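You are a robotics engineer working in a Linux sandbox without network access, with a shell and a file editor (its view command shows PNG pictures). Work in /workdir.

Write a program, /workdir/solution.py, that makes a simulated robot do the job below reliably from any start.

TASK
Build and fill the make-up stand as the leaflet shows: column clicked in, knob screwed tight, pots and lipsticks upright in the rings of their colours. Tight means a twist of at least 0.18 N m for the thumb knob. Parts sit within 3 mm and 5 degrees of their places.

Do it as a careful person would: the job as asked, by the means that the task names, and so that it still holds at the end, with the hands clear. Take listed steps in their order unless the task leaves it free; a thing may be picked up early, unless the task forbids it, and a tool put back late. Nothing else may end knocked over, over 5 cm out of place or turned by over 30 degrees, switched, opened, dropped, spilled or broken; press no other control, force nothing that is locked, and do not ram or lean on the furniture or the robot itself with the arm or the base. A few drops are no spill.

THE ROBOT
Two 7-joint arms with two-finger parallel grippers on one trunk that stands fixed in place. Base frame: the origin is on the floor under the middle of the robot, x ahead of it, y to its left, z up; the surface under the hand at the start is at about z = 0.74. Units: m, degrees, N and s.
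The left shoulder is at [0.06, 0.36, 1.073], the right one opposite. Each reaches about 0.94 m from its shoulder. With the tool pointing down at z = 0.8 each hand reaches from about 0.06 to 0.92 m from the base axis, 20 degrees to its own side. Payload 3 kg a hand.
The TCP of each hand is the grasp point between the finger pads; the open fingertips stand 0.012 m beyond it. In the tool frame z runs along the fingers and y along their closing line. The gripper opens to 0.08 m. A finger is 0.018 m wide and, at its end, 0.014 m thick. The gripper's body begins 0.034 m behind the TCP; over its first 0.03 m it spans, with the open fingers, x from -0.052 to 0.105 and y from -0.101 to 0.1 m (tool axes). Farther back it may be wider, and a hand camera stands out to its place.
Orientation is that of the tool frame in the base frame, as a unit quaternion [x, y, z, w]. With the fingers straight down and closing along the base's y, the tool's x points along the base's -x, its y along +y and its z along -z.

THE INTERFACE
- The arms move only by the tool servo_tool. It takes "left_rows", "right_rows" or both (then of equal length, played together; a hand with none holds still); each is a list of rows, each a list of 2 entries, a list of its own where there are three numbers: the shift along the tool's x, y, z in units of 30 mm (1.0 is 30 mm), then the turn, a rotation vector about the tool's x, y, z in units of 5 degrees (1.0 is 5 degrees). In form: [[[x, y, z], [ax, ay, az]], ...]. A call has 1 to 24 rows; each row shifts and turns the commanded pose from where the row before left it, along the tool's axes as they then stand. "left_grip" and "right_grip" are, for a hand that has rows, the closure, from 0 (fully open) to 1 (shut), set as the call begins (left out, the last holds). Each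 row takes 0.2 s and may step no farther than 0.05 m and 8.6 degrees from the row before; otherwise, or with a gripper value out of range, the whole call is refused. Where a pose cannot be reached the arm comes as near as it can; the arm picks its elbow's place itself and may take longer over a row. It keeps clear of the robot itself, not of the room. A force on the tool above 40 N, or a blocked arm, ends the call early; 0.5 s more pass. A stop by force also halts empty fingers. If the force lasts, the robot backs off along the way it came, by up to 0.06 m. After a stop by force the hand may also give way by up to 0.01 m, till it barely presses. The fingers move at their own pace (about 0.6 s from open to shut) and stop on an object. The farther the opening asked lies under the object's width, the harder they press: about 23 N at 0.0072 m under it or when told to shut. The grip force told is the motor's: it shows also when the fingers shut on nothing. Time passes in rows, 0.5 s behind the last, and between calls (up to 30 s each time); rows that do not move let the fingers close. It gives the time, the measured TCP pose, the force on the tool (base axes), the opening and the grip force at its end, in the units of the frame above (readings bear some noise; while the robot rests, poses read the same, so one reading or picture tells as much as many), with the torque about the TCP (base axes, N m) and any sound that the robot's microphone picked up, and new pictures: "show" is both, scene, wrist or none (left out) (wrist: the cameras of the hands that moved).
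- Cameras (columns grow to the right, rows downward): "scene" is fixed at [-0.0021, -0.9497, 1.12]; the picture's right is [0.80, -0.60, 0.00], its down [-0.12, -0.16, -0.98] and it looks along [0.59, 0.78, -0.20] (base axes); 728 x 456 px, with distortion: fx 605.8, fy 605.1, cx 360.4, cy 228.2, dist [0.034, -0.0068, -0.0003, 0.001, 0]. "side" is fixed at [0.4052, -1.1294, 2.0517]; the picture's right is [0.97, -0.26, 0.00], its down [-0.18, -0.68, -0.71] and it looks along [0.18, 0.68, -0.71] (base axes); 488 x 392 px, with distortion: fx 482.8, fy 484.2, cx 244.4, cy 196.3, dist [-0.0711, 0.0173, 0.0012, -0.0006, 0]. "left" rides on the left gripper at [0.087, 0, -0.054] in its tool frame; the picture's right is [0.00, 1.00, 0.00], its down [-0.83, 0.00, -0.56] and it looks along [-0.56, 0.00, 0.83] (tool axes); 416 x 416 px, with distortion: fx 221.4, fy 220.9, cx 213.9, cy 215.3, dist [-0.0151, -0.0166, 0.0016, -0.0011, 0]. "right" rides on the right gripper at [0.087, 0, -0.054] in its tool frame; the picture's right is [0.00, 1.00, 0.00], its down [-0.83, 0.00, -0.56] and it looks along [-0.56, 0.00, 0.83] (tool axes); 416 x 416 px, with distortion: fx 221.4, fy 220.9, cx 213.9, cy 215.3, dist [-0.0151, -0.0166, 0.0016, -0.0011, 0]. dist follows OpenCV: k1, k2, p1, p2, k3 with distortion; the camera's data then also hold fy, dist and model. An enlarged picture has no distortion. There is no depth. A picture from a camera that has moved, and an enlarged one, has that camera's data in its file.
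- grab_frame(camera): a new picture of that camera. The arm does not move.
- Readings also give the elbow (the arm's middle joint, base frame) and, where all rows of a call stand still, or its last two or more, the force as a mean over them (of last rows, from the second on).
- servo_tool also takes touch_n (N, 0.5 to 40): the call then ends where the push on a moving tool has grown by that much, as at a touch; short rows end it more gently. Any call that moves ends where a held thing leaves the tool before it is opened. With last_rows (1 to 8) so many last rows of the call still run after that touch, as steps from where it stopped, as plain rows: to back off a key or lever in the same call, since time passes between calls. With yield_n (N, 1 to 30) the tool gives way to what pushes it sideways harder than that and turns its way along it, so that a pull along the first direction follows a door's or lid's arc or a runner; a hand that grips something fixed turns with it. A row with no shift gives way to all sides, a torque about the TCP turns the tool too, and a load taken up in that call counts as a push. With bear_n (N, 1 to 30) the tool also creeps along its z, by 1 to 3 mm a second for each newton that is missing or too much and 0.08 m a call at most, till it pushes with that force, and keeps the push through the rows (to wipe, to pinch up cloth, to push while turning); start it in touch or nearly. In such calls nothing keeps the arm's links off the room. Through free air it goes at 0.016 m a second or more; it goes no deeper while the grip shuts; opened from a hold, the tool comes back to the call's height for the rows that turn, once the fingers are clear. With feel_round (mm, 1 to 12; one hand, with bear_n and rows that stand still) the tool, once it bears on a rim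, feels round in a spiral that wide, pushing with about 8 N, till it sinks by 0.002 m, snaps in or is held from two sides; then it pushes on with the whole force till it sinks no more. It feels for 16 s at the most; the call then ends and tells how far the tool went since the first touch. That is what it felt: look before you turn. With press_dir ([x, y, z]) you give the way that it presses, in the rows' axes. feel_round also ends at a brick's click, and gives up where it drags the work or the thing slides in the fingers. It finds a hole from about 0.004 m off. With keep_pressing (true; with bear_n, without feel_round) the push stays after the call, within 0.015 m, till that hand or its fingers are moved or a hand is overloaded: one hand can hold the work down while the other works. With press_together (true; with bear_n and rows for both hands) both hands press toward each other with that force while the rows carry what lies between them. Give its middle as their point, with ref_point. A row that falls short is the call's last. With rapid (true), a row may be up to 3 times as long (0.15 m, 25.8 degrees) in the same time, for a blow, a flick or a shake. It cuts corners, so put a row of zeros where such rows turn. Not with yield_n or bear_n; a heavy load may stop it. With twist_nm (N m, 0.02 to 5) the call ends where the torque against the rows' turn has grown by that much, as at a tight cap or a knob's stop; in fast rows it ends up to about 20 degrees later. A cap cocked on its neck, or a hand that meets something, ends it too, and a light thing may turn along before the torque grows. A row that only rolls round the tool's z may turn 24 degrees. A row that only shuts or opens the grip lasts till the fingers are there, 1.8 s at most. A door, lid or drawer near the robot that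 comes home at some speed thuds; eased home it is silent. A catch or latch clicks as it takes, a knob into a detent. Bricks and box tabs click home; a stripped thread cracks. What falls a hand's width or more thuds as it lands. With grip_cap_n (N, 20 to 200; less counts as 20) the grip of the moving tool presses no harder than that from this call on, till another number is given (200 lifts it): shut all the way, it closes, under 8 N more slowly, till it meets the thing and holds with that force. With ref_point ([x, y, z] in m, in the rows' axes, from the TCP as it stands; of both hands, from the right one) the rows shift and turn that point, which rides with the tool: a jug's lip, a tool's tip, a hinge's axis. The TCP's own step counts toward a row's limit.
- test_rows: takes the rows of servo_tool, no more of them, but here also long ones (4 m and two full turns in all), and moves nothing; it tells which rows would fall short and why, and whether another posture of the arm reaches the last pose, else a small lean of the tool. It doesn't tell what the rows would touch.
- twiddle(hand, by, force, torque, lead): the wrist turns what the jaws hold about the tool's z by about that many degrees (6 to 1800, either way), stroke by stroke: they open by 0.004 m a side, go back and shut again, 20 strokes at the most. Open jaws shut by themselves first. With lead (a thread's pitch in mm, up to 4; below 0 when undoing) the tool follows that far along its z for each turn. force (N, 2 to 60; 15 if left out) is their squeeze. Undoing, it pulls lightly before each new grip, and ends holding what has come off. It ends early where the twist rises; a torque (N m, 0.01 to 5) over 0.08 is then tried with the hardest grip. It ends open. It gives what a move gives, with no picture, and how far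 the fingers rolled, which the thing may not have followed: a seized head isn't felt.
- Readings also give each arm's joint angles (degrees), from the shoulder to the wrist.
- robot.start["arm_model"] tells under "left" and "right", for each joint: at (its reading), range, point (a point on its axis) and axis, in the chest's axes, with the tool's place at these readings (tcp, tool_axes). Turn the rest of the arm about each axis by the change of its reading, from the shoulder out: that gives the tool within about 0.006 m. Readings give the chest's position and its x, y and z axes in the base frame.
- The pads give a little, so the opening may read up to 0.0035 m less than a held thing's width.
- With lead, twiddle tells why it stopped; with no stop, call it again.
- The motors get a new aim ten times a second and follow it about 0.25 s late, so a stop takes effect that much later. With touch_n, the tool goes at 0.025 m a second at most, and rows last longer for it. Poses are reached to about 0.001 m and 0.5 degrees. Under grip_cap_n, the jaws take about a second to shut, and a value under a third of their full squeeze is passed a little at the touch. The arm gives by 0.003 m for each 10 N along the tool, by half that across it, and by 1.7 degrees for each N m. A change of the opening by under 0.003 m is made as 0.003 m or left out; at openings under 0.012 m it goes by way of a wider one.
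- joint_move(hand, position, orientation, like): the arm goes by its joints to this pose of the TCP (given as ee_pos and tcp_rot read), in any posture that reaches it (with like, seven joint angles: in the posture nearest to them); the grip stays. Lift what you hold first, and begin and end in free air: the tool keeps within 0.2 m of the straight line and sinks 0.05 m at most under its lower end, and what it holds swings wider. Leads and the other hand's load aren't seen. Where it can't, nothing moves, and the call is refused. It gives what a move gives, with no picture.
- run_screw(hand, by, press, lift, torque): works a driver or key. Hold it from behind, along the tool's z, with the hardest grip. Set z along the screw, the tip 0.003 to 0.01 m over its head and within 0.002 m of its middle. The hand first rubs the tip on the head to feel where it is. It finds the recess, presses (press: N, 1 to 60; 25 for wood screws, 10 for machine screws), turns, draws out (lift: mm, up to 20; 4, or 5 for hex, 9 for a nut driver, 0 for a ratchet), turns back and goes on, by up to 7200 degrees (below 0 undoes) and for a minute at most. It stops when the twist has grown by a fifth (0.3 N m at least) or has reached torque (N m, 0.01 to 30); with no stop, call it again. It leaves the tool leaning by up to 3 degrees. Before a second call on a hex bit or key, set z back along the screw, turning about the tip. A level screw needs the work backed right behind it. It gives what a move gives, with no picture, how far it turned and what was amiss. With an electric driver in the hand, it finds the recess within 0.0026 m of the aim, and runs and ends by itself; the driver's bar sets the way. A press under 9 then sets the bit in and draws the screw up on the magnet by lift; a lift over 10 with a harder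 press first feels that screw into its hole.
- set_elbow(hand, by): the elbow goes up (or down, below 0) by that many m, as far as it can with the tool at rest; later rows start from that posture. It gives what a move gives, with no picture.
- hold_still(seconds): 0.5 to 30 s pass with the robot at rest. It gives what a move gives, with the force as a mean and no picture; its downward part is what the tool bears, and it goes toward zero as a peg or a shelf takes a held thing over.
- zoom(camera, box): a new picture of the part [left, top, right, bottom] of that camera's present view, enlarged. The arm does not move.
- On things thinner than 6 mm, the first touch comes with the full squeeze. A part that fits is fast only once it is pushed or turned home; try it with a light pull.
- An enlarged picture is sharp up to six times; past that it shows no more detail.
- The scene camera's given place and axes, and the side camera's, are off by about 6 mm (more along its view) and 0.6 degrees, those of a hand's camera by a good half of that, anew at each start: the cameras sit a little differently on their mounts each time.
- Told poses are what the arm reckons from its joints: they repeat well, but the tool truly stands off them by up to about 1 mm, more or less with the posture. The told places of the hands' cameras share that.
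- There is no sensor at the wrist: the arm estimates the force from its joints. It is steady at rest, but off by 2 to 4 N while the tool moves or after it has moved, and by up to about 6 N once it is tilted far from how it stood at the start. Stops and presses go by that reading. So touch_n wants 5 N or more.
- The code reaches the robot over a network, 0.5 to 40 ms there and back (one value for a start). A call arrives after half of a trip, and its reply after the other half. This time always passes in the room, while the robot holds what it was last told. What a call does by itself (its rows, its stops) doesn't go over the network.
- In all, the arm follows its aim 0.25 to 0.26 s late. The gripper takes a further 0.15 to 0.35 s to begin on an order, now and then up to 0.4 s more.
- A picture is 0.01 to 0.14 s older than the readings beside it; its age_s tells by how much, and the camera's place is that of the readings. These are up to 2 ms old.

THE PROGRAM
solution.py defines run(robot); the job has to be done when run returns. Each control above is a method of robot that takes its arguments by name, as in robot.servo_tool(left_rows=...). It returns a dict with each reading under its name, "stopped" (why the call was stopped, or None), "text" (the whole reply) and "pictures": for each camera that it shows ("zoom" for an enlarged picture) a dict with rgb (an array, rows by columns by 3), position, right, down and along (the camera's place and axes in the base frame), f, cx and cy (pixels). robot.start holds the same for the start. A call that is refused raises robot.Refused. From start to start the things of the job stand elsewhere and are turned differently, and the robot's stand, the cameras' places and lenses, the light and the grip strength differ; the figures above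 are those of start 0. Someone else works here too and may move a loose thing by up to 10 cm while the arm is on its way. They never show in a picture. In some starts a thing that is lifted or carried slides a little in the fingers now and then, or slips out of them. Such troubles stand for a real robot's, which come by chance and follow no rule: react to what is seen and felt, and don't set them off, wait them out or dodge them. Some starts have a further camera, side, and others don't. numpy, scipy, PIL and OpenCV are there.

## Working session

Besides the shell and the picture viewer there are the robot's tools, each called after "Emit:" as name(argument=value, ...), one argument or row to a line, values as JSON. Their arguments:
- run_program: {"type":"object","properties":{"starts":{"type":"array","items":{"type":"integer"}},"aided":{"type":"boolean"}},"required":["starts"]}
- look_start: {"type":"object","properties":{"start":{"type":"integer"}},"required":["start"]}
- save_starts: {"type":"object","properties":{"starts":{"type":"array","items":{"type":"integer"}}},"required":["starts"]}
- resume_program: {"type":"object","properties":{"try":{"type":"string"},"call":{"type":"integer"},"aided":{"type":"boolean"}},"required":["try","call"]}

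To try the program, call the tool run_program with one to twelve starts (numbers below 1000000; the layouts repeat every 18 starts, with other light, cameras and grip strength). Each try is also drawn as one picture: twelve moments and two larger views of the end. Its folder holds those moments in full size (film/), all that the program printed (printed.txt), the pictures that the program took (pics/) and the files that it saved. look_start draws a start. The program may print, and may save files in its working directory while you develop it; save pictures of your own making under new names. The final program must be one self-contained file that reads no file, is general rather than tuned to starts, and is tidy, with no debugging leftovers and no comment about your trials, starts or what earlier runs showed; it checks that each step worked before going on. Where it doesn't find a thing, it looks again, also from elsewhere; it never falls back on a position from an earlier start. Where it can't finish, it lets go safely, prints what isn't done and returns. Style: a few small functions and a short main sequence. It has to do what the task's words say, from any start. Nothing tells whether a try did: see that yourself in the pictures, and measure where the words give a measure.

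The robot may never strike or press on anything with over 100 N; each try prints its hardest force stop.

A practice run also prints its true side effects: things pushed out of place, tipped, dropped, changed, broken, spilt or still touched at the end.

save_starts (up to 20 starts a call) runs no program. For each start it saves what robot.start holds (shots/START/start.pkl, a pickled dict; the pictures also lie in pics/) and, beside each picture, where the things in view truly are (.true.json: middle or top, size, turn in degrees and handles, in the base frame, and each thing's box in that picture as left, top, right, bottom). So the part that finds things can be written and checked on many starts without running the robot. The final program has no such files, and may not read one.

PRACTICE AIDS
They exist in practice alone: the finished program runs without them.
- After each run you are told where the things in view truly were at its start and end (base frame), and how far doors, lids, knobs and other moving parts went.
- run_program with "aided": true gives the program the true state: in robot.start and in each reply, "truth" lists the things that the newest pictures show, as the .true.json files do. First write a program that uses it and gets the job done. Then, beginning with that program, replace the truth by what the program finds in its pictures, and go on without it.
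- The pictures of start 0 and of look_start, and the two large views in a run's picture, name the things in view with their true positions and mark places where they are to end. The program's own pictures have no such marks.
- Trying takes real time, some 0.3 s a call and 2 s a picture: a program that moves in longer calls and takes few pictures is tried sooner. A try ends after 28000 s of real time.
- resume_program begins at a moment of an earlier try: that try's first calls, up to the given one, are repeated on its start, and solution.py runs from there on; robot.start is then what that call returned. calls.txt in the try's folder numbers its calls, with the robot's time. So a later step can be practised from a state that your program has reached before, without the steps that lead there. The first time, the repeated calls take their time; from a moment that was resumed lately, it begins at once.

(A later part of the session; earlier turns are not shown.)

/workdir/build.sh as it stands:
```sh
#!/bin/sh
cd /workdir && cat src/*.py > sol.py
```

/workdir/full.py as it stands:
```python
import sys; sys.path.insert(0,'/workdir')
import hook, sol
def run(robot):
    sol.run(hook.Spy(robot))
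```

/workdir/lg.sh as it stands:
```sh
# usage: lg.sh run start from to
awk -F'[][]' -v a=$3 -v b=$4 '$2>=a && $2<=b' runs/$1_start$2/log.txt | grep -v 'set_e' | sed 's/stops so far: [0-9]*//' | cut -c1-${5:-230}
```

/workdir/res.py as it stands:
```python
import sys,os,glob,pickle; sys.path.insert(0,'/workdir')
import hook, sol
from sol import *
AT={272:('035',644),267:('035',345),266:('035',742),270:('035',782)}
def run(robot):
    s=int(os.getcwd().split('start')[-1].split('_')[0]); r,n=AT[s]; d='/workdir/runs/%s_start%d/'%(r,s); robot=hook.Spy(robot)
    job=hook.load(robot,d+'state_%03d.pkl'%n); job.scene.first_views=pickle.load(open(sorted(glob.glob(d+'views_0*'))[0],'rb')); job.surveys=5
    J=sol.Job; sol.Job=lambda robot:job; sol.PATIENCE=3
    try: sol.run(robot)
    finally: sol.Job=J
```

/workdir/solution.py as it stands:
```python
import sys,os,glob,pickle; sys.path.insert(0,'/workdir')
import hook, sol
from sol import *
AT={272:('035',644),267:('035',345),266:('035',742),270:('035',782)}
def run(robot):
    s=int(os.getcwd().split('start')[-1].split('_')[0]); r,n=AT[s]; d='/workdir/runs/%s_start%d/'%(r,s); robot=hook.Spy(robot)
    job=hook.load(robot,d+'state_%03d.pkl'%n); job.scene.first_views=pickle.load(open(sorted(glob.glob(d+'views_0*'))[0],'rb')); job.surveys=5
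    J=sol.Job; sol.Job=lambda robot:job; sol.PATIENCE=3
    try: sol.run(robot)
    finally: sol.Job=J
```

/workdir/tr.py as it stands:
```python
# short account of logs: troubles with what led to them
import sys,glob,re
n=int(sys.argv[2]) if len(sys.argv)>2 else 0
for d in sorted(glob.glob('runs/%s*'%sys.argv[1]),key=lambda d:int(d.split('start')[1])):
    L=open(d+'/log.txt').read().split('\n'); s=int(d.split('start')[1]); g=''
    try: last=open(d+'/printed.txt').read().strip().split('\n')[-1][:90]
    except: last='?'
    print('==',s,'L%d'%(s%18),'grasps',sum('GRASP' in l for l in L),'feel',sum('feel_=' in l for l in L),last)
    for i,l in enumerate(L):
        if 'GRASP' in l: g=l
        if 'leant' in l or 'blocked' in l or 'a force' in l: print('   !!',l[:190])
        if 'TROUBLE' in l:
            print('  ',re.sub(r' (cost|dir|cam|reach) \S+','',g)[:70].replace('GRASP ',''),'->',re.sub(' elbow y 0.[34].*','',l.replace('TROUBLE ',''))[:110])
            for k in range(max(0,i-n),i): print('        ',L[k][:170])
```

View /workdir/runs/038_start267/film.png

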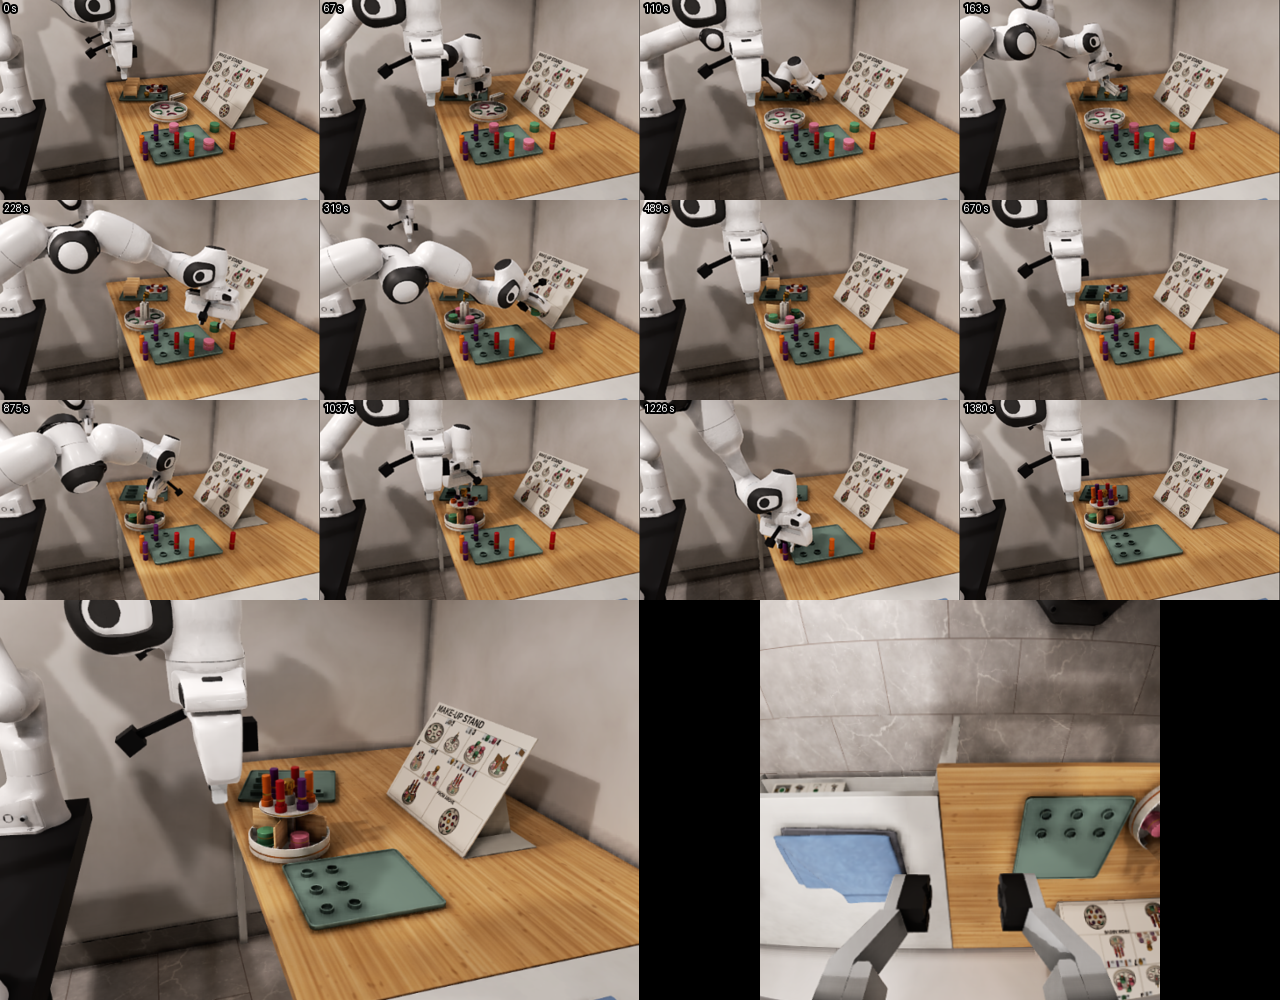

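```bash
cd /workdir; for r in 037_start272 038_start267 039_start266; do echo $r; grep -E "SHOVE|NUDGE|TROUBLE|SURVEY|force|blocked" runs/$r/log.txt | cut -c1-150; done; cmp solution.py res.py
```

```text
037_start272
[666] SURVEY 5 loose 15 filled; down: [('red lipstick', '(828.7 -42.2 750.0)'), ('purple lipstick', '(671.3 -117.4 757.0)')]
[701] SURVEY 5 loose 15 filled; down: [('red lipstick', '(828.3 -43.0 750.0)'), ('purple lipstick', '(671.4 -117.9 757.0)')]
[701] SHOVE red lipstick True (686.3 111.1)
038_start267
[367] SURVEY 12 loose 8 filled; down: [('divider', '(716.7 127.7 742.0)')]
[367] SHOVE divider False (649.6 15.1)
[367] NUDGE divider
[399] SURVEY 12 loose 8 filled; down: [('divider', '(698.0 150.1 742.1)')]
[399] SHOVE divider False (649.6 15.2)
[399] NUDGE divider
[431] SURVEY 12 loose 8 filled; down: [('divider', '(685.0 155.6 742.1)')]
[540]    twidd l by=1080 force=20 torqu=0.25 lead=1.25 (649.8 15.6 904.5) F (-0.3 -0.5 1.0) w45.4  fingers rolled: 1020.0 strokes: 7
[541]    twidd l by=1080 force=20 torqu=0.25 lead=1.25 (649.8 15.6 901.6) F (0.4 0.7 1.5) w45.4  fingers rolled: 900.0 strokes: 6
[542]    twidd l by=1080 force=20 torqu=0.25 lead=1.25 (650.1 14.7 901.0) F (0.0 0.7 1.7) w45.1 the twist at the wrist rose to the torque asked for fi
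039_start266
[764] SURVEY 4 loose 16 filled; down: [('orange lipstick', '(819.1 46.0 750.0)')]
[796] SURVEY 4 loose 16 filled; down: [('orange lipstick', '(818.4 44.9 750.0)')]
[796] SHOVE orange lipstick True (640.2 161.2)
```

```bash
cd /workdir; ./build.sh; cp -r src src_040; cp sol.py solution.py; python3 -m py_compile solution.py && python3 -c "
import solution; print('import ok')"; python3 -m pyflakes solution.py 2>&1 | head; grep -nE "open\(|pickle|import |print\(" solution.py; wc -l solution.py
```

```text
import ok
python3.13: No module named pyflakes
7:from collections import Counter
8:from contextlib import contextmanager, suppress
9:from copy import copy
10:from dataclasses import dataclass, field, replace
11:from functools import cache
12:from itertools import product
14:import cv2
15:import numpy as np
16:from numpy.linalg import inv, norm
17:from scipy.ndimage import maximum_filter
18:from scipy.spatial import ConvexHull, KDTree
19:from scipy.spatial.transform import Rotation
1520:            print(f'Looking again: {trouble}.')
1527:    print(f'Not done: {left}.' if left else 'The stand is built and filled.')
1527 solution.py
```

Emit:
run_program(
  starts=[276,277],
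)

```text
start 276: the program ran to its end; ended at 1213 s after 621 calls; force stops 0; side effects: none; picture: runs/040_start276/film.png
truly, at the start (base frame, m): stand base middle [0.707, 0.004, 0.759], turned 133.0 degrees; pink balm pot middle [0.82, -0.254, 0.765], turned 101.0 degrees; green balm pot middle [0.912, -0.284, 0.758], turned -93.0 degrees; pink balm pot middle [0.832, -0.385, 0.765], turned -74.0 degrees; green balm pot middle [0.741, -0.331, 0.765], turned -124.0 degrees; bamboo divider middle [0.64, 0.411, 0.782], turned -1.0 degrees; bamboo divider middle [0.639, 0.353, 0.782], turned -1.0 degrees; bamboo divider middle [0.638, 0.295, 0.782], turned -1.0 degrees; bamboo divider middle [0.637, 0.237, 0.782], turned -1.0 degrees; upper deck middle [0.775, 0.369, 0.762], turned -91.0 degrees; red-cased lipstick middle [0.589, -0.234, 0.776], turned -171.0 degrees; purple-cased lipstick middle [0.684, -0.281, 0.783], turned -105.0 degrees; orange-cased lipstick middle [0.57, -0.326, 0.776], turned -24.0 degrees; red-cased lipstick middle [0.587, -0.377, 0.776], turned -14.0 degrees; purple-cased lipstick middle [0.705, -0.24, 0.783], turned -90.0 degrees; orange-cased lipstick middle [0.725, -0.392, 0.783], turned 41.0 degrees
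truly, at the end (base frame, m): stand base middle [0.649, -0.002, 0.759], turned 146.0 degrees; pink balm pot middle [0.594, -0.014, 0.776], turned -112.0 degrees; green balm pot middle [0.66, -0.058, 0.776], turned 23.0 degrees; pink balm pot middle [0.706, 0.009, 0.776], turned -90.0 degrees; green balm pot middle [0.639, 0.053, 0.776], turned -98.0 degrees; bamboo divider middle [0.607, 0.026, 0.793], turned -34.0 degrees; bamboo divider middle [0.621, -0.045, 0.793], turned 56.0 degrees; bamboo divider middle [0.677, 0.04, 0.793], turned -124.0 degrees; bamboo divider middle [0.692, -0.031, 0.793], turned 146.0 degrees; upper deck middle [0.65, -0.002, 0.858], turned -34.0 degrees; red-cased lipstick middle [0.691, -0.03, 0.886], turned -22.0 degrees; purple-cased lipstick middle [0.606, -0.025, 0.886], turned -78.0 degrees; orange-cased lipstick middle [0.646, -0.052, 0.886], turned 62.0 degrees; red-cased lipstick middle [0.609, 0.025, 0.886], turned 72.0 degrees; purple-cased lipstick middle [0.694, 0.019, 0.886], turned -34.0 degrees; orange-cased lipstick middle [0.653, 0.047, 0.886], turned 127.0 degrees
Looking again: the fingers missed the pink pot.
The stand is built and filled.

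start 277: the program ran to its end; ended at 1684 s after 849 calls; force stops 1, the hardest at 40 N; side effects: none; picture: runs/040_start277/film.png
truly, at the start (base frame, m): stand base middle [0.77, 0.045, 0.759], turned -90.0 degrees; pink balm pot middle [0.641, -0.297, 0.765], turned 162.0 degrees; green balm pot middle [0.871, -0.095, 0.758], turned -20.0 degrees; pink balm pot middle [0.804, -0.355, 0.765], turned 33.0 degrees; green balm pot middle [0.793, -0.198, 0.765], turned 173.0 degrees; bamboo divider middle [0.689, 0.47, 0.782], turned 9.0 degrees; bamboo divider middle [0.699, 0.413, 0.782], turned 9.0 degrees; bamboo divider middle [0.708, 0.356, 0.782], turned 9.0 degrees; bamboo divider middle [0.718, 0.298, 0.782], turned 9.0 degrees; upper deck middle [0.83, 0.454, 0.762], turned -81.0 degrees; red-cased lipstick middle [0.747, -0.334, 0.783], turned 57.0 degrees; purple-cased lipstick middle [0.573, -0.223, 0.776], turned 152.0 degrees; orange-cased lipstick middle [0.637, -0.217, 0.783], turned 153.0 degrees; red-cased lipstick middle [0.632, -0.166, 0.783], turned -147.0 degrees; purple-cased lipstick middle [0.571, -0.289, 0.776], turned 126.0 degrees; orange-cased lipstick middle [0.696, -0.301, 0.783], turned 134.0 degrees
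truly, at the end (base frame, m): stand base middle [0.638, 0.002, 0.759], turned -121.0 degrees; pink balm pot middle [0.651, -0.053, 0.776], turned -18.0 degrees; green balm pot middle [0.582, -0.012, 0.776], turned -36.0 degrees; pink balm pot middle [0.624, 0.058, 0.776], turned 151.0 degrees; green balm pot middle [0.693, 0.016, 0.776], turned -143.0 degrees; bamboo divider middle [0.681, -0.024, 0.793], turned -31.0 degrees; bamboo divider middle [0.611, -0.041, 0.793], turned 59.0 degrees; bamboo divider middle [0.664, 0.046, 0.793], turned -121.0 degrees; bamboo divider middle [0.594, 0.029, 0.793], turned -31.0 degrees; upper deck middle [0.638, 0.003, 0.858], turned 59.0 degrees; red-cased lipstick middle [0.612, -0.039, 0.886], turned 131.0 degrees; purple-cased lipstick middle [0.661, -0.039, 0.886], turned 75.0 degrees; orange-cased lipstick middle [0.686, 0.003, 0.886], turned 3.0 degrees; red-cased lipstick middle [0.663, 0.045, 0.886], turned -117.0 degrees; purple-cased lipstick middle [0.614, 0.046, 0.886], turned 92.0 degrees; orange-cased lipstick middle [0.589, 0.004, 0.886], turned -35.0 degrees
Looking again: the deck has slipped out of the fingers.
Looking again: the deck has slipped out of the fingers.
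Looking again: the orange lipstick has slipped out of the fingers.
Looking again: the orange lipstick has slipped out of the fingers.
Looking again: the orange lipstick has slipped out of the fingers.
Looking again: the orange lipstick is not where it was.
The stand is built and filled.
```

View /workdir/runs/040_start277/film.png

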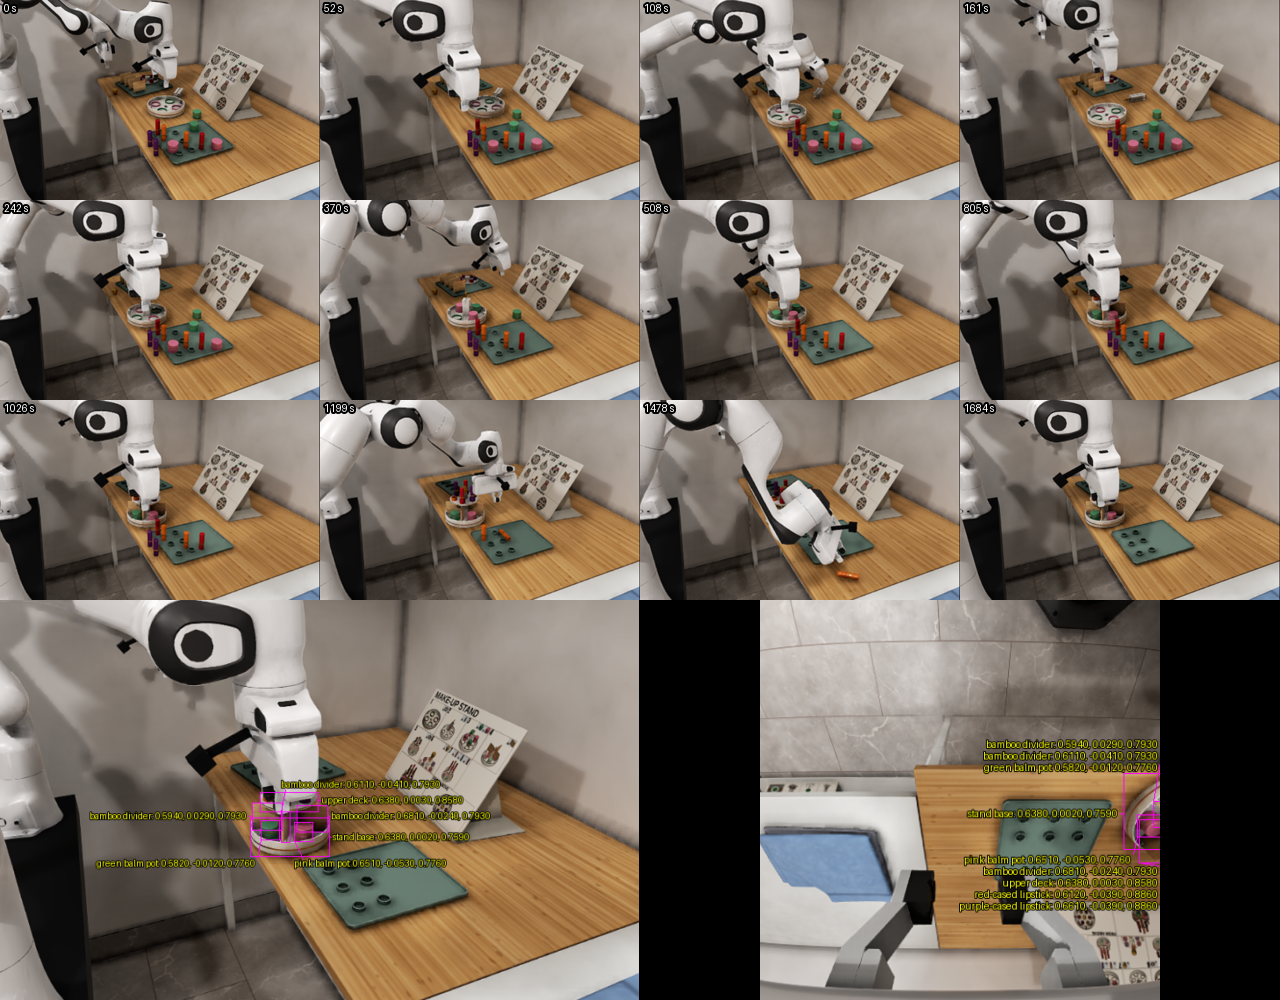

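```bash
cd /workdir; ls runs/040_start277 | head; grep -vE "servo_tool$|zoom$|joint_move$" runs/040_start277/calls.txt | head -20; cat runs/040_start277/printed.txt
```

```text
calls.txt
film
film.png
pics
printed.txt
solution.py
470 909.5 s twiddle
471 974.9 s twiddle
472 1013.3 s twiddle
Looking again: the deck has slipped out of the fingers.
Looking again: the deck has slipped out of the fingers.
Looking again: the orange lipstick has slipped out of the fingers.
Looking again: the orange lipstick has slipped out of the fingers.
Looking again: the orange lipstick has slipped out of the fingers.
Looking again: the orange lipstick is not where it was.
The stand is built and filled.
```

```bash
cd /workdir; cp full.py solution.py
```

```text
(no output)
```

Emit:
run_program(
  starts=[277,278,279,280,281,282,283,284],
)

```text
start 277: the program ran to its end; ended at 1260 s after 645 calls; force stops 0; side effects: none; picture: runs/041_start277/film.png
truly, at the start (base frame, m): stand base middle [0.77, 0.045, 0.759], turned -90.0 degrees; pink balm pot middle [0.641, -0.297, 0.765], turned 162.0 degrees; green balm pot middle [0.871, -0.095, 0.758], turned -20.0 degrees; pink balm pot middle [0.804, -0.355, 0.765], turned 33.0 degrees; green balm pot middle [0.793, -0.198, 0.765], turned 173.0 degrees; bamboo divider middle [0.689, 0.47, 0.782], turned 9.0 degrees; bamboo divider middle [0.699, 0.413, 0.782], turned 9.0 degrees; bamboo divider middle [0.708, 0.356, 0.782], turned 9.0 degrees; bamboo divider middle [0.718, 0.298, 0.782], turned 9.0 degrees; upper deck middle [0.83, 0.454, 0.762], turned -81.0 degrees; red-cased lipstick middle [0.747, -0.334, 0.783], turned 57.0 degrees; purple-cased lipstick middle [0.573, -0.223, 0.776],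 turned 152.0 degrees; orange-cased lipstick middle [0.637, -0.217, 0.783], turned 153.0 degrees; red-cased lipstick middle [0.632, -0.166, 0.783], turned -147.0 degrees; purple-cased lipstick middle [0.571, -0.289, 0.776], turned 126.0 degrees; orange-cased lipstick middle [0.696, -0.301, 0.783], turned 134.0 degrees
truly, at the end (base frame, m): stand base middle [0.642, 0.004, 0.759], turned -122.0 degrees; pink balm pot middle [0.655, -0.052, 0.776], turned -71.0 degrees; green balm pot middle [0.698, 0.016, 0.776], turned 84.0 degrees; pink balm pot middle [0.629, 0.059, 0.776], turned 91.0 degrees; green balm pot middle [0.587, -0.009, 0.776], turned -23.0 degrees; bamboo divider middle [0.685, -0.024, 0.793], turned 148.0 degrees; bamboo divider middle [0.669, 0.047, 0.793], turned -122.0 degrees; bamboo divider middle [0.599, 0.031, 0.793], turned -32.0 degrees; bamboo divider middle [0.615, -0.04, 0.793], turned 58.0 degrees; upper deck middle [0.642, 0.004, 0.858], turned -122.0 degrees; red-cased lipstick middle [0.616, -0.038, 0.886], turned 129.0 degrees; purple-cased lipstick middle [0.665, -0.04, 0.886], turned 73.0 degrees; orange-cased lipstick middle [0.594, 0.005, 0.886], turned -179.0 degrees; red-cased lipstick middle [0.669, 0.045, 0.886], turned -135.0 degrees; purple-cased lipstick middle [0.619, 0.046, 0.886], turned 93.0 degrees; orange-cased lipstick middle [0.692, 0.002, 0.886], turned 132.0 degrees
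Looking again: the pink pot has slipped out of the fingers.
Looking again: the divider has shifted in the fingers.
The stand is built and filled.

start 278: the program ran to its end; ended at 1023 s after 530 calls; force stops 0; side effects: none; picture: runs/041_start278/film.png
truly, at the start (base frame, m): stand base middle [0.715, 0.004, 0.759], turned 174.0 degrees; pink balm pot middle [0.755, -0.203, 0.765], turned -162.0 degrees; green balm pot middle [0.929, -0.207, 0.758], turned -24.0 degrees; pink balm pot middle [0.916, -0.353, 0.758], turned 0.0 degrees; green balm pot middle [0.811, -0.275, 0.765], turned 109.0 degrees; bamboo divider middle [0.637, 0.451, 0.782], turned 7.0 degrees; bamboo divider middle [0.643, 0.393, 0.782], turned 7.0 degrees; bamboo divider middle [0.65, 0.335, 0.782], turned 7.0 degrees; bamboo divider middle [0.657, 0.278, 0.782], turned 7.0 degrees; upper deck middle [0.776, 0.428, 0.762], turned -83.0 degrees; red-cased lipstick middle [0.766, -0.347, 0.783], turned -14.0 degrees; purple-cased lipstick middle [0.681, -0.176, 0.783], turned -118.0 degrees; orange-cased lipstick middle [0.674, -0.26, 0.783], turned 45.0 degrees; red-cased lipstick middle [0.626, -0.308, 0.783], turned -151.0 degrees; purple-cased lipstick middle [0.625, -0.269, 0.783], turned -152.0 degrees; orange-cased lipstick middle [0.58, -0.258, 0.776], turned 27.0 degrees
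truly, at the end (base frame, m): stand base middle [0.647, -0.001, 0.759], turned 147.0 degrees; pink balm pot middle [0.703, 0.012, 0.776], turned 15.0 degrees; green balm pot middle [0.66, -0.057, 0.776], turned 63.0 degrees; pink balm pot middle [0.591, -0.012, 0.776], turned 12.0 degrees; green balm pot middle [0.635, 0.054, 0.776], turned -179.0 degrees; bamboo divider middle [0.62, -0.044, 0.793], turned 57.0 degrees; bamboo divider middle [0.675, 0.042, 0.793], turned -123.0 degrees; bamboo divider middle [0.604, 0.027, 0.793], turned -32.0 degrees; bamboo divider middle [0.691, -0.029, 0.793], turned -33.0 degrees; upper deck middle [0.647, -0.001, 0.858], turned -33.0 degrees; red-cased lipstick middle [0.606, 0.025, 0.886], turned 135.0 degrees; purple-cased lipstick middle [0.604, -0.024, 0.886], turned -107.0 degrees; orange-cased lipstick middle [0.649, 0.048, 0.886], turned 133.0 degrees; red-cased lipstick middle [0.689, -0.027, 0.886], turned -78.0 degrees; purple-cased lipstick middle [0.69, 0.021, 0.886], turned -94.0 degrees; orange-cased lipstick middle [0.645, -0.049, 0.886], turned 144.0 degrees
The stand is built and filled.

start 279: the program ran to its end; ended at 1494 s after 738 calls; force stops 0; side effects: none; picture: runs/041_start279/film.png
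truly, at the start (base frame, m): stand base middle [0.697, 0.163, 0.759], turned -104.0 degrees; pink balm pot middle [0.574, -0.075, 0.758], turned 147.0 degrees; green balm pot middle [0.834, 0.006, 0.758], turned -18.0 degrees; pink balm pot middle [0.832, -0.235, 0.765], turned -74.0 degrees; green balm pot middle [0.744, -0.175, 0.765], turned 104.0 degrees; bamboo divider middle [0.662, 0.537, 0.782], turned 0.0 degrees; bamboo divider middle [0.662, 0.479, 0.782], turned 0.0 degrees; bamboo divider middle [0.662, 0.421, 0.782], turned 0.0 degrees; bamboo divider middle [0.662, 0.363, 0.782], turned 0.0 degrees; upper deck middle [0.798, 0.498, 0.762], turned -90.0 degrees; red-cased lipstick middle [0.583, -0.179, 0.776], turned 154.0 degrees; purple-cased lipstick middle [0.65, -0.09, 0.783], turned -90.0 degrees; orange-cased lipstick middle [0.585, -0.26, 0.776], turned -54.0 degrees; red-cased lipstick middle [0.711, -0.255, 0.783], turned 49.0 degrees; purple-cased lipstick middle [0.705, -0.09, 0.783], turned -90.0 degrees; orange-cased lipstick middle [0.747, -0.121, 0.783], turned -45.0 degrees
truly, at the end (base frame, m): stand base middle [0.646, 0.066, 0.759], turned -127.0 degrees; pink balm pot middle [0.638, 0.122, 0.776], turned 71.0 degrees; green balm pot middle [0.703, 0.074, 0.776], turned -115.0 degrees; pink balm pot middle [0.654, 0.01, 0.776], turned -122.0 degrees; green balm pot middle [0.59, 0.059, 0.776], turned 37.0 degrees; bamboo divider middle [0.676, 0.107, 0.793], turned -127.0 degrees; bamboo divider middle [0.605, 0.097, 0.793], turned -37.0 degrees; bamboo divider middle [0.687, 0.035, 0.793], turned 143.0 degrees; bamboo divider middle [0.616, 0.025, 0.793], turned 53.0 degrees; upper deck middle [0.646, 0.065, 0.858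], turned -127.0 degrees; red-cased lipstick middle [0.616, 0.026, 0.886], turned 56.0 degrees; purple-cased lipstick middle [0.627, 0.111, 0.886], turned -82.0 degrees; orange-cased lipstick middle [0.695, 0.059, 0.886], turned 149.0 degrees; red-cased lipstick middle [0.676, 0.105, 0.886], turned 102.0 degrees; purple-cased lipstick middle [0.666, 0.02, 0.886], turned -63.0 degrees; orange-cased lipstick middle [0.598, 0.071, 0.886], turned 83.0 degrees
Looking again: the pink pot has slipped out of the fingers.
The stand is built and filled.

start 280: the program ran to its end; ended at 1172 s after 581 calls; force stops 0; side effects: none; picture: runs/041_start280/film.png
truly, at the start (base frame, m): stand base middle [0.759, 0.023, 0.759], turned 29.0 degrees; pink balm pot middle [0.812, -0.2, 0.765], turned -159.0 degrees; green balm pot middle [0.933, -0.169, 0.758], turned 113.0 degrees; pink balm pot middle [0.92, -0.339, 0.758], turned -131.0 degrees; green balm pot middle [0.806, -0.338, 0.765], turned 72.0 degrees; bamboo divider middle [0.623, 0.434, 0.782], turned 0.0 degrees; bamboo divider middle [0.624, 0.376, 0.782], turned 0.0 degrees; bamboo divider middle [0.624, 0.318, 0.782], turned 0.0 degrees; bamboo divider middle [0.624, 0.26, 0.782], turned 0.0 degrees; upper deck middle [0.76, 0.395, 0.762], turned -90.0 degrees; red-cased lipstick middle [0.672, -0.279, 0.783], turned 120.0 degrees; purple-cased lipstick middle [0.583, -0.34, 0.776], turned 70.0 degrees; orange-cased lipstick middle [0.732, -0.203, 0.783], turned -13.0 degrees; red-cased lipstick middle [0.646, -0.355, 0.783], turned 107.0 degrees; purple-cased lipstick middle [0.582, -0.183, 0.776], turned 39.0 degrees; orange-cased lipstick middle [0.742, -0.244, 0.783],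 turned 167.0 degrees
truly, at the end (base frame, m): stand base middle [0.644, -0.001, 0.759], turned 52.0 degrees; pink balm pot middle [0.638, 0.055, 0.776], turned -92.0 degrees; green balm pot middle [0.589, -0.007, 0.776], turned 89.0 degrees; pink balm pot middle [0.651, -0.057, 0.776], turned -19.0 degrees; green balm pot middle [0.701, 0.006, 0.776], turned 48.0 degrees; bamboo divider middle [0.684, -0.032, 0.793], turned -38.0 degrees; bamboo divider middle [0.676, 0.039, 0.793], turned -128.0 degrees; bamboo divider middle [0.613, -0.041, 0.793], turned 51.0 degrees; bamboo divider middle [0.604, 0.031, 0.793], turned -39.0 degrees; upper deck middle [0.644, -0.001, 0.858], turned -128.0 degrees; red-cased lipstick middle [0.674, 0.038, 0.886], turned 172.0 degrees; purple-cased lipstick middle [0.663, -0.046, 0.886], turned -163.0 degrees; orange-cased lipstick middle [0.693, -0.007, 0.886], turned -96.0 degrees; red-cased lipstick middle [0.614, -0.04, 0.886], turned 157.0 degrees; purple-cased lipstick middle [0.626, 0.045, 0.886], turned -15.0 degrees; orange-cased lipstick middle [0.595, 0.007, 0.886], turned -20.0 degrees
The stand is built and filled.

start 281: the program ran to its end; ended at 1148 s after 585 calls; force stops 0; side effects: none; picture: runs/041_start281/film.png
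truly, at the start (base frame, m): stand base middle [0.688, 0.123, 0.759], turned 100.0 degrees; pink balm pot middle [0.812, -0.09, 0.765], turned -171.0 degrees; green balm pot middle [0.927, -0.166, 0.758], turned 152.0 degrees; pink balm pot middle [0.928, -0.25, 0.758], turned -20.0 degrees; green balm pot middle [0.775, -0.188, 0.765], turned -51.0 degrees; bamboo divider middle [0.711, 0.562, 0.782], turned -1.0 degrees; bamboo divider middle [0.71, 0.504, 0.782], turned -1.0 degrees; bamboo divider middle [0.71, 0.446, 0.782], turned -1.0 degrees; bamboo divider middle [0.709, 0.388, 0.782], turned -1.0 degrees; upper deck middle [0.847, 0.521, 0.762], turned -91.0 degrees; red-cased lipstick middle [0.652, -0.254, 0.783], turned 113.0 degrees; purple-cased lipstick middle [0.579, -0.083, 0.776], turned 88.0 degrees; orange-cased lipstick middle [0.762, -0.078, 0.783], turned 112.0 degrees; red-cased lipstick middle [0.62, -0.206, 0.783], turned 100.0 degrees; purple-cased lipstick middle [0.715, -0.131, 0.783], turned -120.0 degrees; orange-cased lipstick middle [0.589, -0.25, 0.776], turned -61.0 degrees
truly, at the end (base frame, m): stand base middle [0.644, 0.07, 0.759], turned 58.0 degrees; pink balm pot middle [0.631, 0.126, 0.776], turned -132.0 degrees; green balm pot middle [0.699, 0.082, 0.776], turned -1.0 degrees; pink balm pot middle [0.656, 0.014, 0.776], turned 83.0 degrees; green balm pot middle [0.589, 0.057, 0.776], turned 23.0 degrees; bamboo divider middle [0.6, 0.097, 0.793], turned -32.0 degrees; bamboo divider middle [0.617, 0.026, 0.793], turned 58.0 degrees; bamboo divider middle [0.671, 0.113, 0.793], turned -122.0 degrees; bamboo divider middle [0.687, 0.043, 0.793], turned 148.0 degrees; upper deck middle [0.644, 0.07, 0.858],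 turned -122.0 degrees; red-cased lipstick middle [0.618, 0.028, 0.886], turned -174.0 degrees; purple-cased lipstick middle [0.62, 0.113, 0.886], turned 27.0 degrees; orange-cased lipstick middle [0.693, 0.068, 0.886], turned 111.0 degrees; red-cased lipstick middle [0.669, 0.112, 0.886], turned 158.0 degrees; purple-cased lipstick middle [0.667, 0.027, 0.886], turned -152.0 degrees; orange-cased lipstick middle [0.595, 0.072, 0.886], turned -33.0 degrees
Looking again: the fingers missed the pink pot.
The stand is built and filled.

start 282: the program ran to its end; ended at 1202 s after 632 calls; force stops 0; side effects: none; picture: runs/041_start282/film.png
truly, at the start (base frame, m): stand base middle [0.72, -0.04, 0.759], turned 66.0 degrees; pink balm pot middle [0.58, -0.252, 0.758], turned 69.0 degrees; green balm pot middle [0.936, -0.196, 0.758], turned 148.0 degrees; pink balm pot middle [0.801, -0.376, 0.765], turned 70.0 degrees; green balm pot middle [0.574, -0.326, 0.758], turned 72.0 degrees; bamboo divider middle [0.68, 0.412, 0.782], turned 3.0 degrees; bamboo divider middle [0.684, 0.354, 0.782], turned 3.0 degrees; bamboo divider middle [0.687, 0.296, 0.782], turned 3.0 degrees; bamboo divider middle [0.69, 0.238, 0.782], turned 3.0 degrees; upper deck middle [0.818, 0.38, 0.762], turned -87.0 degrees; red-cased lipstick middle [0.729, -0.318, 0.783], turned 151.0 degrees; purple-cased lipstick middle [0.65, -0.24, 0.783], turned -90.0 degrees; orange-cased lipstick middle [0.699, -0.28, 0.783], turned 5.0 degrees; red-cased lipstick middle [0.746, -0.357, 0.783], turned -56.0 degrees; purple-cased lipstick middle [0.587, -0.391, 0.776], turned -131.0 degrees; orange-cased lipstick middle [0.662, -0.275, 0.783], turned 10.0 degrees
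truly, at the end (base frame, m): stand base middle [0.645, 0.0, 0.759], turned 58.0 degrees; pink balm pot middle [0.657, -0.055, 0.776], turned -144.0 degrees; green balm pot middle [0.7, 0.013, 0.776], turned -45.0 degrees; pink balm pot middle [0.632, 0.056, 0.776], turned 128.0 degrees; green balm pot middle [0.589, -0.012, 0.776], turned 100.0 degrees; bamboo divider middle [0.688, -0.027, 0.793], turned -32.0 degrees; bamboo divider middle [0.672, 0.043, 0.793], turned -122.0 degrees; bamboo divider middle [0.602, 0.028, 0.793], turned -32.0 degrees; bamboo divider middle [0.617, -0.043, 0.793], turned 57.0 degrees; upper deck middle [0.645, 0.0, 0.858], turned -122.0 degrees; red-cased lipstick middle [0.67, 0.042, 0.886], turned 119.0 degrees; purple-cased lipstick middle [0.622, 0.043, 0.886], turned -47.0 degrees; orange-cased lipstick middle [0.693, -0.002, 0.886], turned 3.0 degrees; red-cased lipstick middle [0.618, -0.042, 0.886], turned -7.0 degrees; purple-cased lipstick middle [0.668, -0.043, 0.886], turned 2.0 degrees; orange-cased lipstick middle [0.596, 0.002, 0.886], turned -170.0 degrees
Looking again: the fingers missed the knob.
Looking again: the red lipstick has slipped out of the fingers.
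The stand is built and filled.

start 283: the program ran to its end; ended at 1397 s after 696 calls; force stops 1, the hardest at 48 N; side effects: none; picture: runs/041_start283/film.png
truly, at the start (base frame, m): stand base middle [0.738, 0.073, 0.759], turned 7.0 degrees; pink balm pot middle [0.798, -0.131, 0.765], turned -121.0 degrees; green balm pot middle [0.921, -0.242, 0.758], turned -67.0 degrees; pink balm pot middle [0.832, -0.285, 0.765], turned -74.0 degrees; green balm pot middle [0.775, -0.238, 0.765], turned -51.0 degrees; bamboo divider middle [0.651, 0.508, 0.782], turned -3.0 degrees; bamboo divider middle [0.648, 0.45, 0.782], turned -3.0 degrees; bamboo divider middle [0.645, 0.392, 0.782], turned -3.0 degrees; bamboo divider middle [0.642, 0.334, 0.782], turned -3.0 degrees; upper deck middle [0.785, 0.463, 0.762], turned -93.0 degrees; red-cased lipstick middle [0.897, -0.305, 0.776], turned -130.0 degrees; purple-cased lipstick middle [0.572, -0.211, 0.776], turned 95.0 degrees; orange-cased lipstick middle [0.685, -0.305, 0.783], turned -136.0 degrees; red-cased lipstick middle [0.65, -0.249, 0.783], turned -126.0 degrees; purple-cased lipstick middle [0.696, -0.249, 0.783], turned -169.0 degrees; orange-cased lipstick middle [0.657, -0.175, 0.783], turned 166.0 degrees
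truly, at the end (base frame, m): stand base middle [0.647, 0.019, 0.759], turned -32.0 degrees; pink balm pot middle [0.702, 0.031, 0.776], turned -138.0 degrees; green balm pot middle [0.659, -0.037, 0.776], turned 52.0 degrees; pink balm pot middle [0.592, 0.005, 0.776], turned -75.0 degrees; green balm pot middle [0.634, 0.073, 0.776], turned -69.0 degrees; bamboo divider middle [0.62, -0.026, 0.793], turned 58.0 degrees; bamboo divider middle [0.603, 0.045, 0.793], turned -32.0 degrees; bamboo divider middle [0.69, -0.008, 0.793], turned -32.0 degrees; bamboo divider middle [0.673, 0.062, 0.793], turned -122.0 degrees; upper deck middle [0.646, 0.019, 0.858], turned -31.0 degrees; red-cased lipstick middle [0.605, 0.044, 0.886], turned -133.0 degrees; purple-cased lipstick middle [0.603, -0.005, 0.886], turned 95.0 degrees; orange-cased lipstick middle [0.647, 0.067, 0.886], turned -32.0 degrees; red-cased lipstick middle [0.688, -0.006, 0.886], turned -155.0 degrees; purple-cased lipstick middle [0.688, 0.042, 0.886], turned -154.0 degrees; orange-cased lipstick middle [0.645, -0.03, 0.886], turned -104.0 degrees
Looking again: the fingers missed the column.
Looking again: the divider has slipped out of the fingers.
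The stand is built and filled.

start 284: the program ran to its end; ended at 1382 s after 708 calls; force stops 0; side effects: none; picture: runs/041_start284/film.png
truly, at the start (base frame, m): stand base middle [0.703, 0.208, 0.759], turned 79.0 degrees; pink balm pot middle [0.738, -0.029, 0.765], turned -94.0 degrees; green balm pot middle [0.886, 0.065, 0.758], turned -62.0 degrees; pink balm pot middle [0.761, -0.168, 0.765], turned 130.0 degrees; green balm pot middle [0.81, -0.093, 0.765], turned 102.0 degrees; bamboo divider middle [0.693, 0.622, 0.782], turned -6.0 degrees; bamboo divider middle [0.688, 0.565, 0.782], turned -6.0 degrees; bamboo divider middle [0.682, 0.507, 0.782], turned -6.0 degrees; bamboo divider middle [0.676, 0.449, 0.782], turned -6.0 degrees; upper deck middle [0.825, 0.57, 0.762], turned -96.0 degrees; red-cased lipstick middle [0.923, -0.21, 0.776], turned 12.0 degrees; purple-cased lipstick middle [0.64, -0.206, 0.783], turned 168.0 degrees; orange-cased lipstick middle [0.724, -0.089, 0.783], turned 24.0 degrees; red-cased lipstick middle [0.585, -0.03, 0.776], turned -56.0 degrees; purple-cased lipstick middle [0.581, -0.174, 0.776], turned -21.0 degrees; orange-cased lipstick middle [0.679, -0.061, 0.783], turned 59.0 degrees
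truly, at the end (base frame, m): stand base middle [0.645, 0.124, 0.759], turned 66.0 degrees; pink balm pot middle [0.625, 0.178, 0.776], turned -74.0 degrees; green balm pot middle [0.698, 0.144, 0.776], turned -177.0 degrees; pink balm pot middle [0.664, 0.071, 0.776], turned 31.0 degrees; green balm pot middle [0.591, 0.104, 0.776], turned 167.0 degrees; bamboo divider middle [0.691, 0.103, 0.793], turned 156.0 degrees; bamboo divider middle [0.665, 0.171, 0.793], turned -114.0 degrees; bamboo divider middle [0.598, 0.145, 0.793], turned -24.0 degrees; bamboo divider middle [0.624, 0.077, 0.793], turned 66.0 degrees; upper deck middle [0.644, 0.124, 0.858], turned 65.0 degrees; red-cased lipstick middle [0.623, 0.079, 0.886], turned 62.0 degrees; purple-cased lipstick middle [0.616, 0.164, 0.886], turned -51.0 degrees; orange-cased lipstick middle [0.692, 0.129, 0.886], turned -150.0 degrees; red-cased lipstick middle [0.665, 0.168, 0.886], turned -9.0 degrees; purple-cased lipstick middle [0.672, 0.085, 0.886], turned -90.0 degrees; orange-cased lipstick middle [0.595, 0.12, 0.886], turned -93.0 degrees
Looking again: the column has slipped out of the fingers.
Looking again: the divider has slipped out of the fingers.
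Looking again: the divider has shifted in the fingers.
Looking again: the divider is not in its seat.
The stand is built and filled.
```

```bash
cd /workdir; python3 tr.py 041
```

```text
== 277 L7 grasps 22 feel 0 The stand is built and filled.
   [163] pink pot right tilt 0 at (639.6 -298.0 776.0) -> [173] the pink pot has slipped out of the fingers
   [350] divider left tilt 0 at (686.7 469.8 810.0) -> [378] the divider has shifted in the fingers
== 278 L8 grasps 19 feel 2 The stand is built and filled.
== 279 L9 grasps 20 feel 1 The stand is built and filled.
   [295] pink pot right tilt 0 at (830.3 -236.9 776.1) -> [308] the pink pot has slipped out of the fingers
== 280 L10 grasps 20 feel 0 The stand is built and filled.
== 281 L11 grasps 21 feel 0 The stand is built and filled.
   [109] pink pot right tilt 15 at (809.8 -88.2 785.7) -> [120] the fingers missed the pink pot
== 282 L12 grasps 22 feel 0 The stand is built and filled.
   [374] knob left tilt 0 at (782.6 246.5 773.0) -> [382] the fingers missed the knob
   [440] red lipstick right tilt 0 at (745.3 -357.4 797.0) -> [454] the red lipstick has slipped out of the fingers
== 283 L13 grasps 23 feel 1 The stand is built and filled.
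   [110] column right tilt 45 at (633.6 219.5 759.3) -> [121] the fingers missed the column
   [356] divider left tilt 15 at (648.8 507.2 803.0) -> [367] the divider has slipped out of the fingers
== 284 L14 grasps 23 feel 4 The stand is built and filled.
   [48] column left tilt 45 at (843.4 434.2 839.1) -> [59] the column has slipped out of the fingers
   [279] divider left tilt 15 at (673.8 448.9 803.1) -> [290] the divider has slipped out of the fingers elbow y 0.658
   [345] divider left tilt 5 at (689.4 615.9 817.1) -> [374] the divider has shifted in the fingers elbow y 0.658
   [406] divider left tilt 15 at (690.6 622.5 810.0) -> [438] the divider is not in its seat elbow y 0.658
```

```bash
cd /workdir; grep -nE "[0-9]{2} N|force|over" runs/041_start283/log.txt | grep -v twidd | cut -c1-220 | head; echo; sh lg.sh 041 283 108 123 190 | grep -v "survey seat"; echo; sh lg.sh 041 283 354 470 170 | grep -v "survey seat"; echo; sh lg.sh 041 281 109 121 170;  sh lg.sh 041 282 374 383 170
```

```text
32:[165]    servo l left_=1.0 (748.0 163.4 760.7) F (-0.1 0.2 -0.2) w34.0 the force on the tool passed its limit at 48 N (the readings are from after the stop) 

[110] SURVEY 20 loose 0 filled; down: [('column', '(655.8 219.5 757.2)')]
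[110] GRASP column right cost 1.9 tilt 45 dir -0 cam -0 reach 0.680 at (633.6 219.5 759.3)
[115]    joint r  (585.0 38.6 995.4) F (-1.4 -0.9 -1.4) w45.8   [65.8, 26.9, -24.5, 98.4, -25.3, 60.6, -75.0]
[117] fit column m0.62 (1.9 0.3 0.1) (0.0 -0.0 -0.3) at (715.6 219.7 757.3) 
[120] lower 0.2 (-0.0 0.0) Fz -0
[121] TROUBLE the fingers missed the column elbow y 0.395

[356] fit base m0.65 (-0.1 -0.0 -0.9) (-0.0 0.0 -0.0) at (646.8 19.3 757.9) 
[356] seat divider m0.76 (-0.4 2.4 0.1) (2.2 -0.4 0.0) at (673.9 65.8 758.2) 
[356] GRASP divider left cost 1.2 tilt 15 dir -3 cam 177 reach 0.483 at (648.8 507.2 803.0)
[359]    joint l  (672.9 62.1 994.7) F (1.5 0.6 -1.0) w16.0   [17.3, 29.1, 5.9, 89.4, 14.5, 65.1, -106.2]
[362] fit divider m0.75 (-0.7 0.7 -0.0) (-0.0 0.0 0.4) at (648.1 507.9 747.0) 
[365] lower 0.5 (0.8 0.1) Fz -2
[367]    servo l  (648.4 507.4 865.9) F (0.9 0.3 -1.7) w0.0 the held thing left the tool 
[367] TROUBLE the divider has slipped out of the fingers elbow y 0.400
[394] SURVEY 14 loose 6 filled; down: []
[394] GRASP divider left cost 2.7 tilt 15 dir -3 cam 177 reach 0.465 at (645.8 449.3 810.0)
[397] fit divider m0.79 (-0.2 0.3 0.0) (-0.0 -0.0 0.2) at (645.7 449.6 747.0) 
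[400] lower -0.8 (0.5 -0.1) Fz -0
[405] fit base m0.73 (-0.1 0.9 0.1) (-0.0 0.0 0.3) at (645.1 19.0 759.3) 
[409] held divider m0.59 (0.3 0.2 -0.2) (0.1 -0.1 -0.2)  
[410] fit base m0.75 (0.1 0.1 -0.2) (-0.0 0.0 0.0) at (645.2 19.1 759.0) 
[416] lower -0.6 (-0.1 0.1) Fz -0
[420] fit base m0.69 (0.0 -0.0 -0.4) (-0.0 0.0 0.1) at (645.2 19.1 758.7) 
[420] seat divider m0.82 (0.5 -0.3 0.0) (-0.7 -0.2 -0.0) at (601.3 45.8 758.7) 
[420] GRASP divider left cost 3.6 tilt 15 dir -3 cam 177 reach 0.480 at (647.7 508.9 810.0)
[424] fit divider m0.68 (-1.1 -2.2 -0.0) (0.0 -0.0 -0.0) at (646.5 506.7 747.0) 
[427] lower 0.2 (-0.4 -0.1) Fz 0
[432] fit base m0.75 (0.8 -2.4 -0.2) (-0.0 -0.0 -0.3) at (646.0 16.8 758.5) 
[436] held divider m0.67 (0.2 0.3 1.0) (-0.0 0.2 -0.3)  
[437] fit base m0.81 (0.1 0.5 -0.4) (0.0 -0.0 0.1) at (646.0 17.3 758.1) 
[445] lower 0.1 (0.1 0.5) Fz 0
[449] fit base m0.74 (-0.3 0.0 -0.1) (-0.0 0.0 -0.1) at (645.8 17.3 758.0) 
[449] seat divider m0.77 (-0.1 -0.8 0.0) (-0.9 0.1 0.0) at (618.4 -27.8 757.7) 
[449] GRASP divider left cost 3.7 tilt 0 dir 84 cam 177 reach 0.499 at (642.9 391.8 810.0)
[452]    joint l  (619.6 -27.5 994.1) F (1.3 1.8 -1.2) w16.0   [44.5, 28.8, -7.0, 90.0, -15.1, 64.4, 103.6]
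[455] fit divider m0.76 (-0.1 -0.3 0.0) (0.0 0.0 0.2) at (642.8 391.5 747.0) 
[458] lower 0.3 (-0.4 0.6) Fz 0
[463] fit base m0.79 (-0.9 1.7 -0.0) (-0.0 0.0 -0.0) at (644.9 19.0 758.0) 
[466] held divider m0.73 (0.2 0.2 0.2) (0.2 -0.2 -0.1)  
[467] fit base m0.80 (0.7 -0.3 0.3) (-0.0 0.0 -0.2) at (645.6 18.7 758.3) 

[109] fit base m0.86 (0.0 -0.0 -0.4) (-0.0 0.0 -0.1) at (646.4 69.1 758.8) 
[109] seat pot m0.66 (0.5 -1.0 1.4) (-1.3 -0.7 0.0) at (591.4 54.9 760.3) #1 (m0 0.60)
[109] GRASP pink pot right cost 8.3 tilt 15 dir -15 cam 165 reach 0.677 at (809.8 -88.2 785.7)
[112]    joint r  (589.0 56.0 991.8) F (-1.1 -0.6 0.7) w53.9   [36.0, 26.1, 2.4, 94.0, -0.4, 60.3, -125.0]
[116] fit pot m0.67 (0.0 -0.9 0.1) (0.0 -0.0 0.0) at (812.1 -89.7 747.1) 
[119] lower -0.6 (-0.8 0.3) Fz 1
[120] TROUBLE the fingers missed the pink pot elbow y 0.388
[374] GRASP knob left cost 0.0 tilt 0 dir 155 cam 180 reach 0.650 at (782.6 246.5 773.0)
[378] fit knob m0.65 (0.9 1.4 0.0) (0.0 0.0 -0.0) at (783.5 247.9 747.0) 
[381] lower -0.1 (-0.5 -0.1) Fz 0
[382] TROUBLE the fingers missed the knob elbow y 0.386
```

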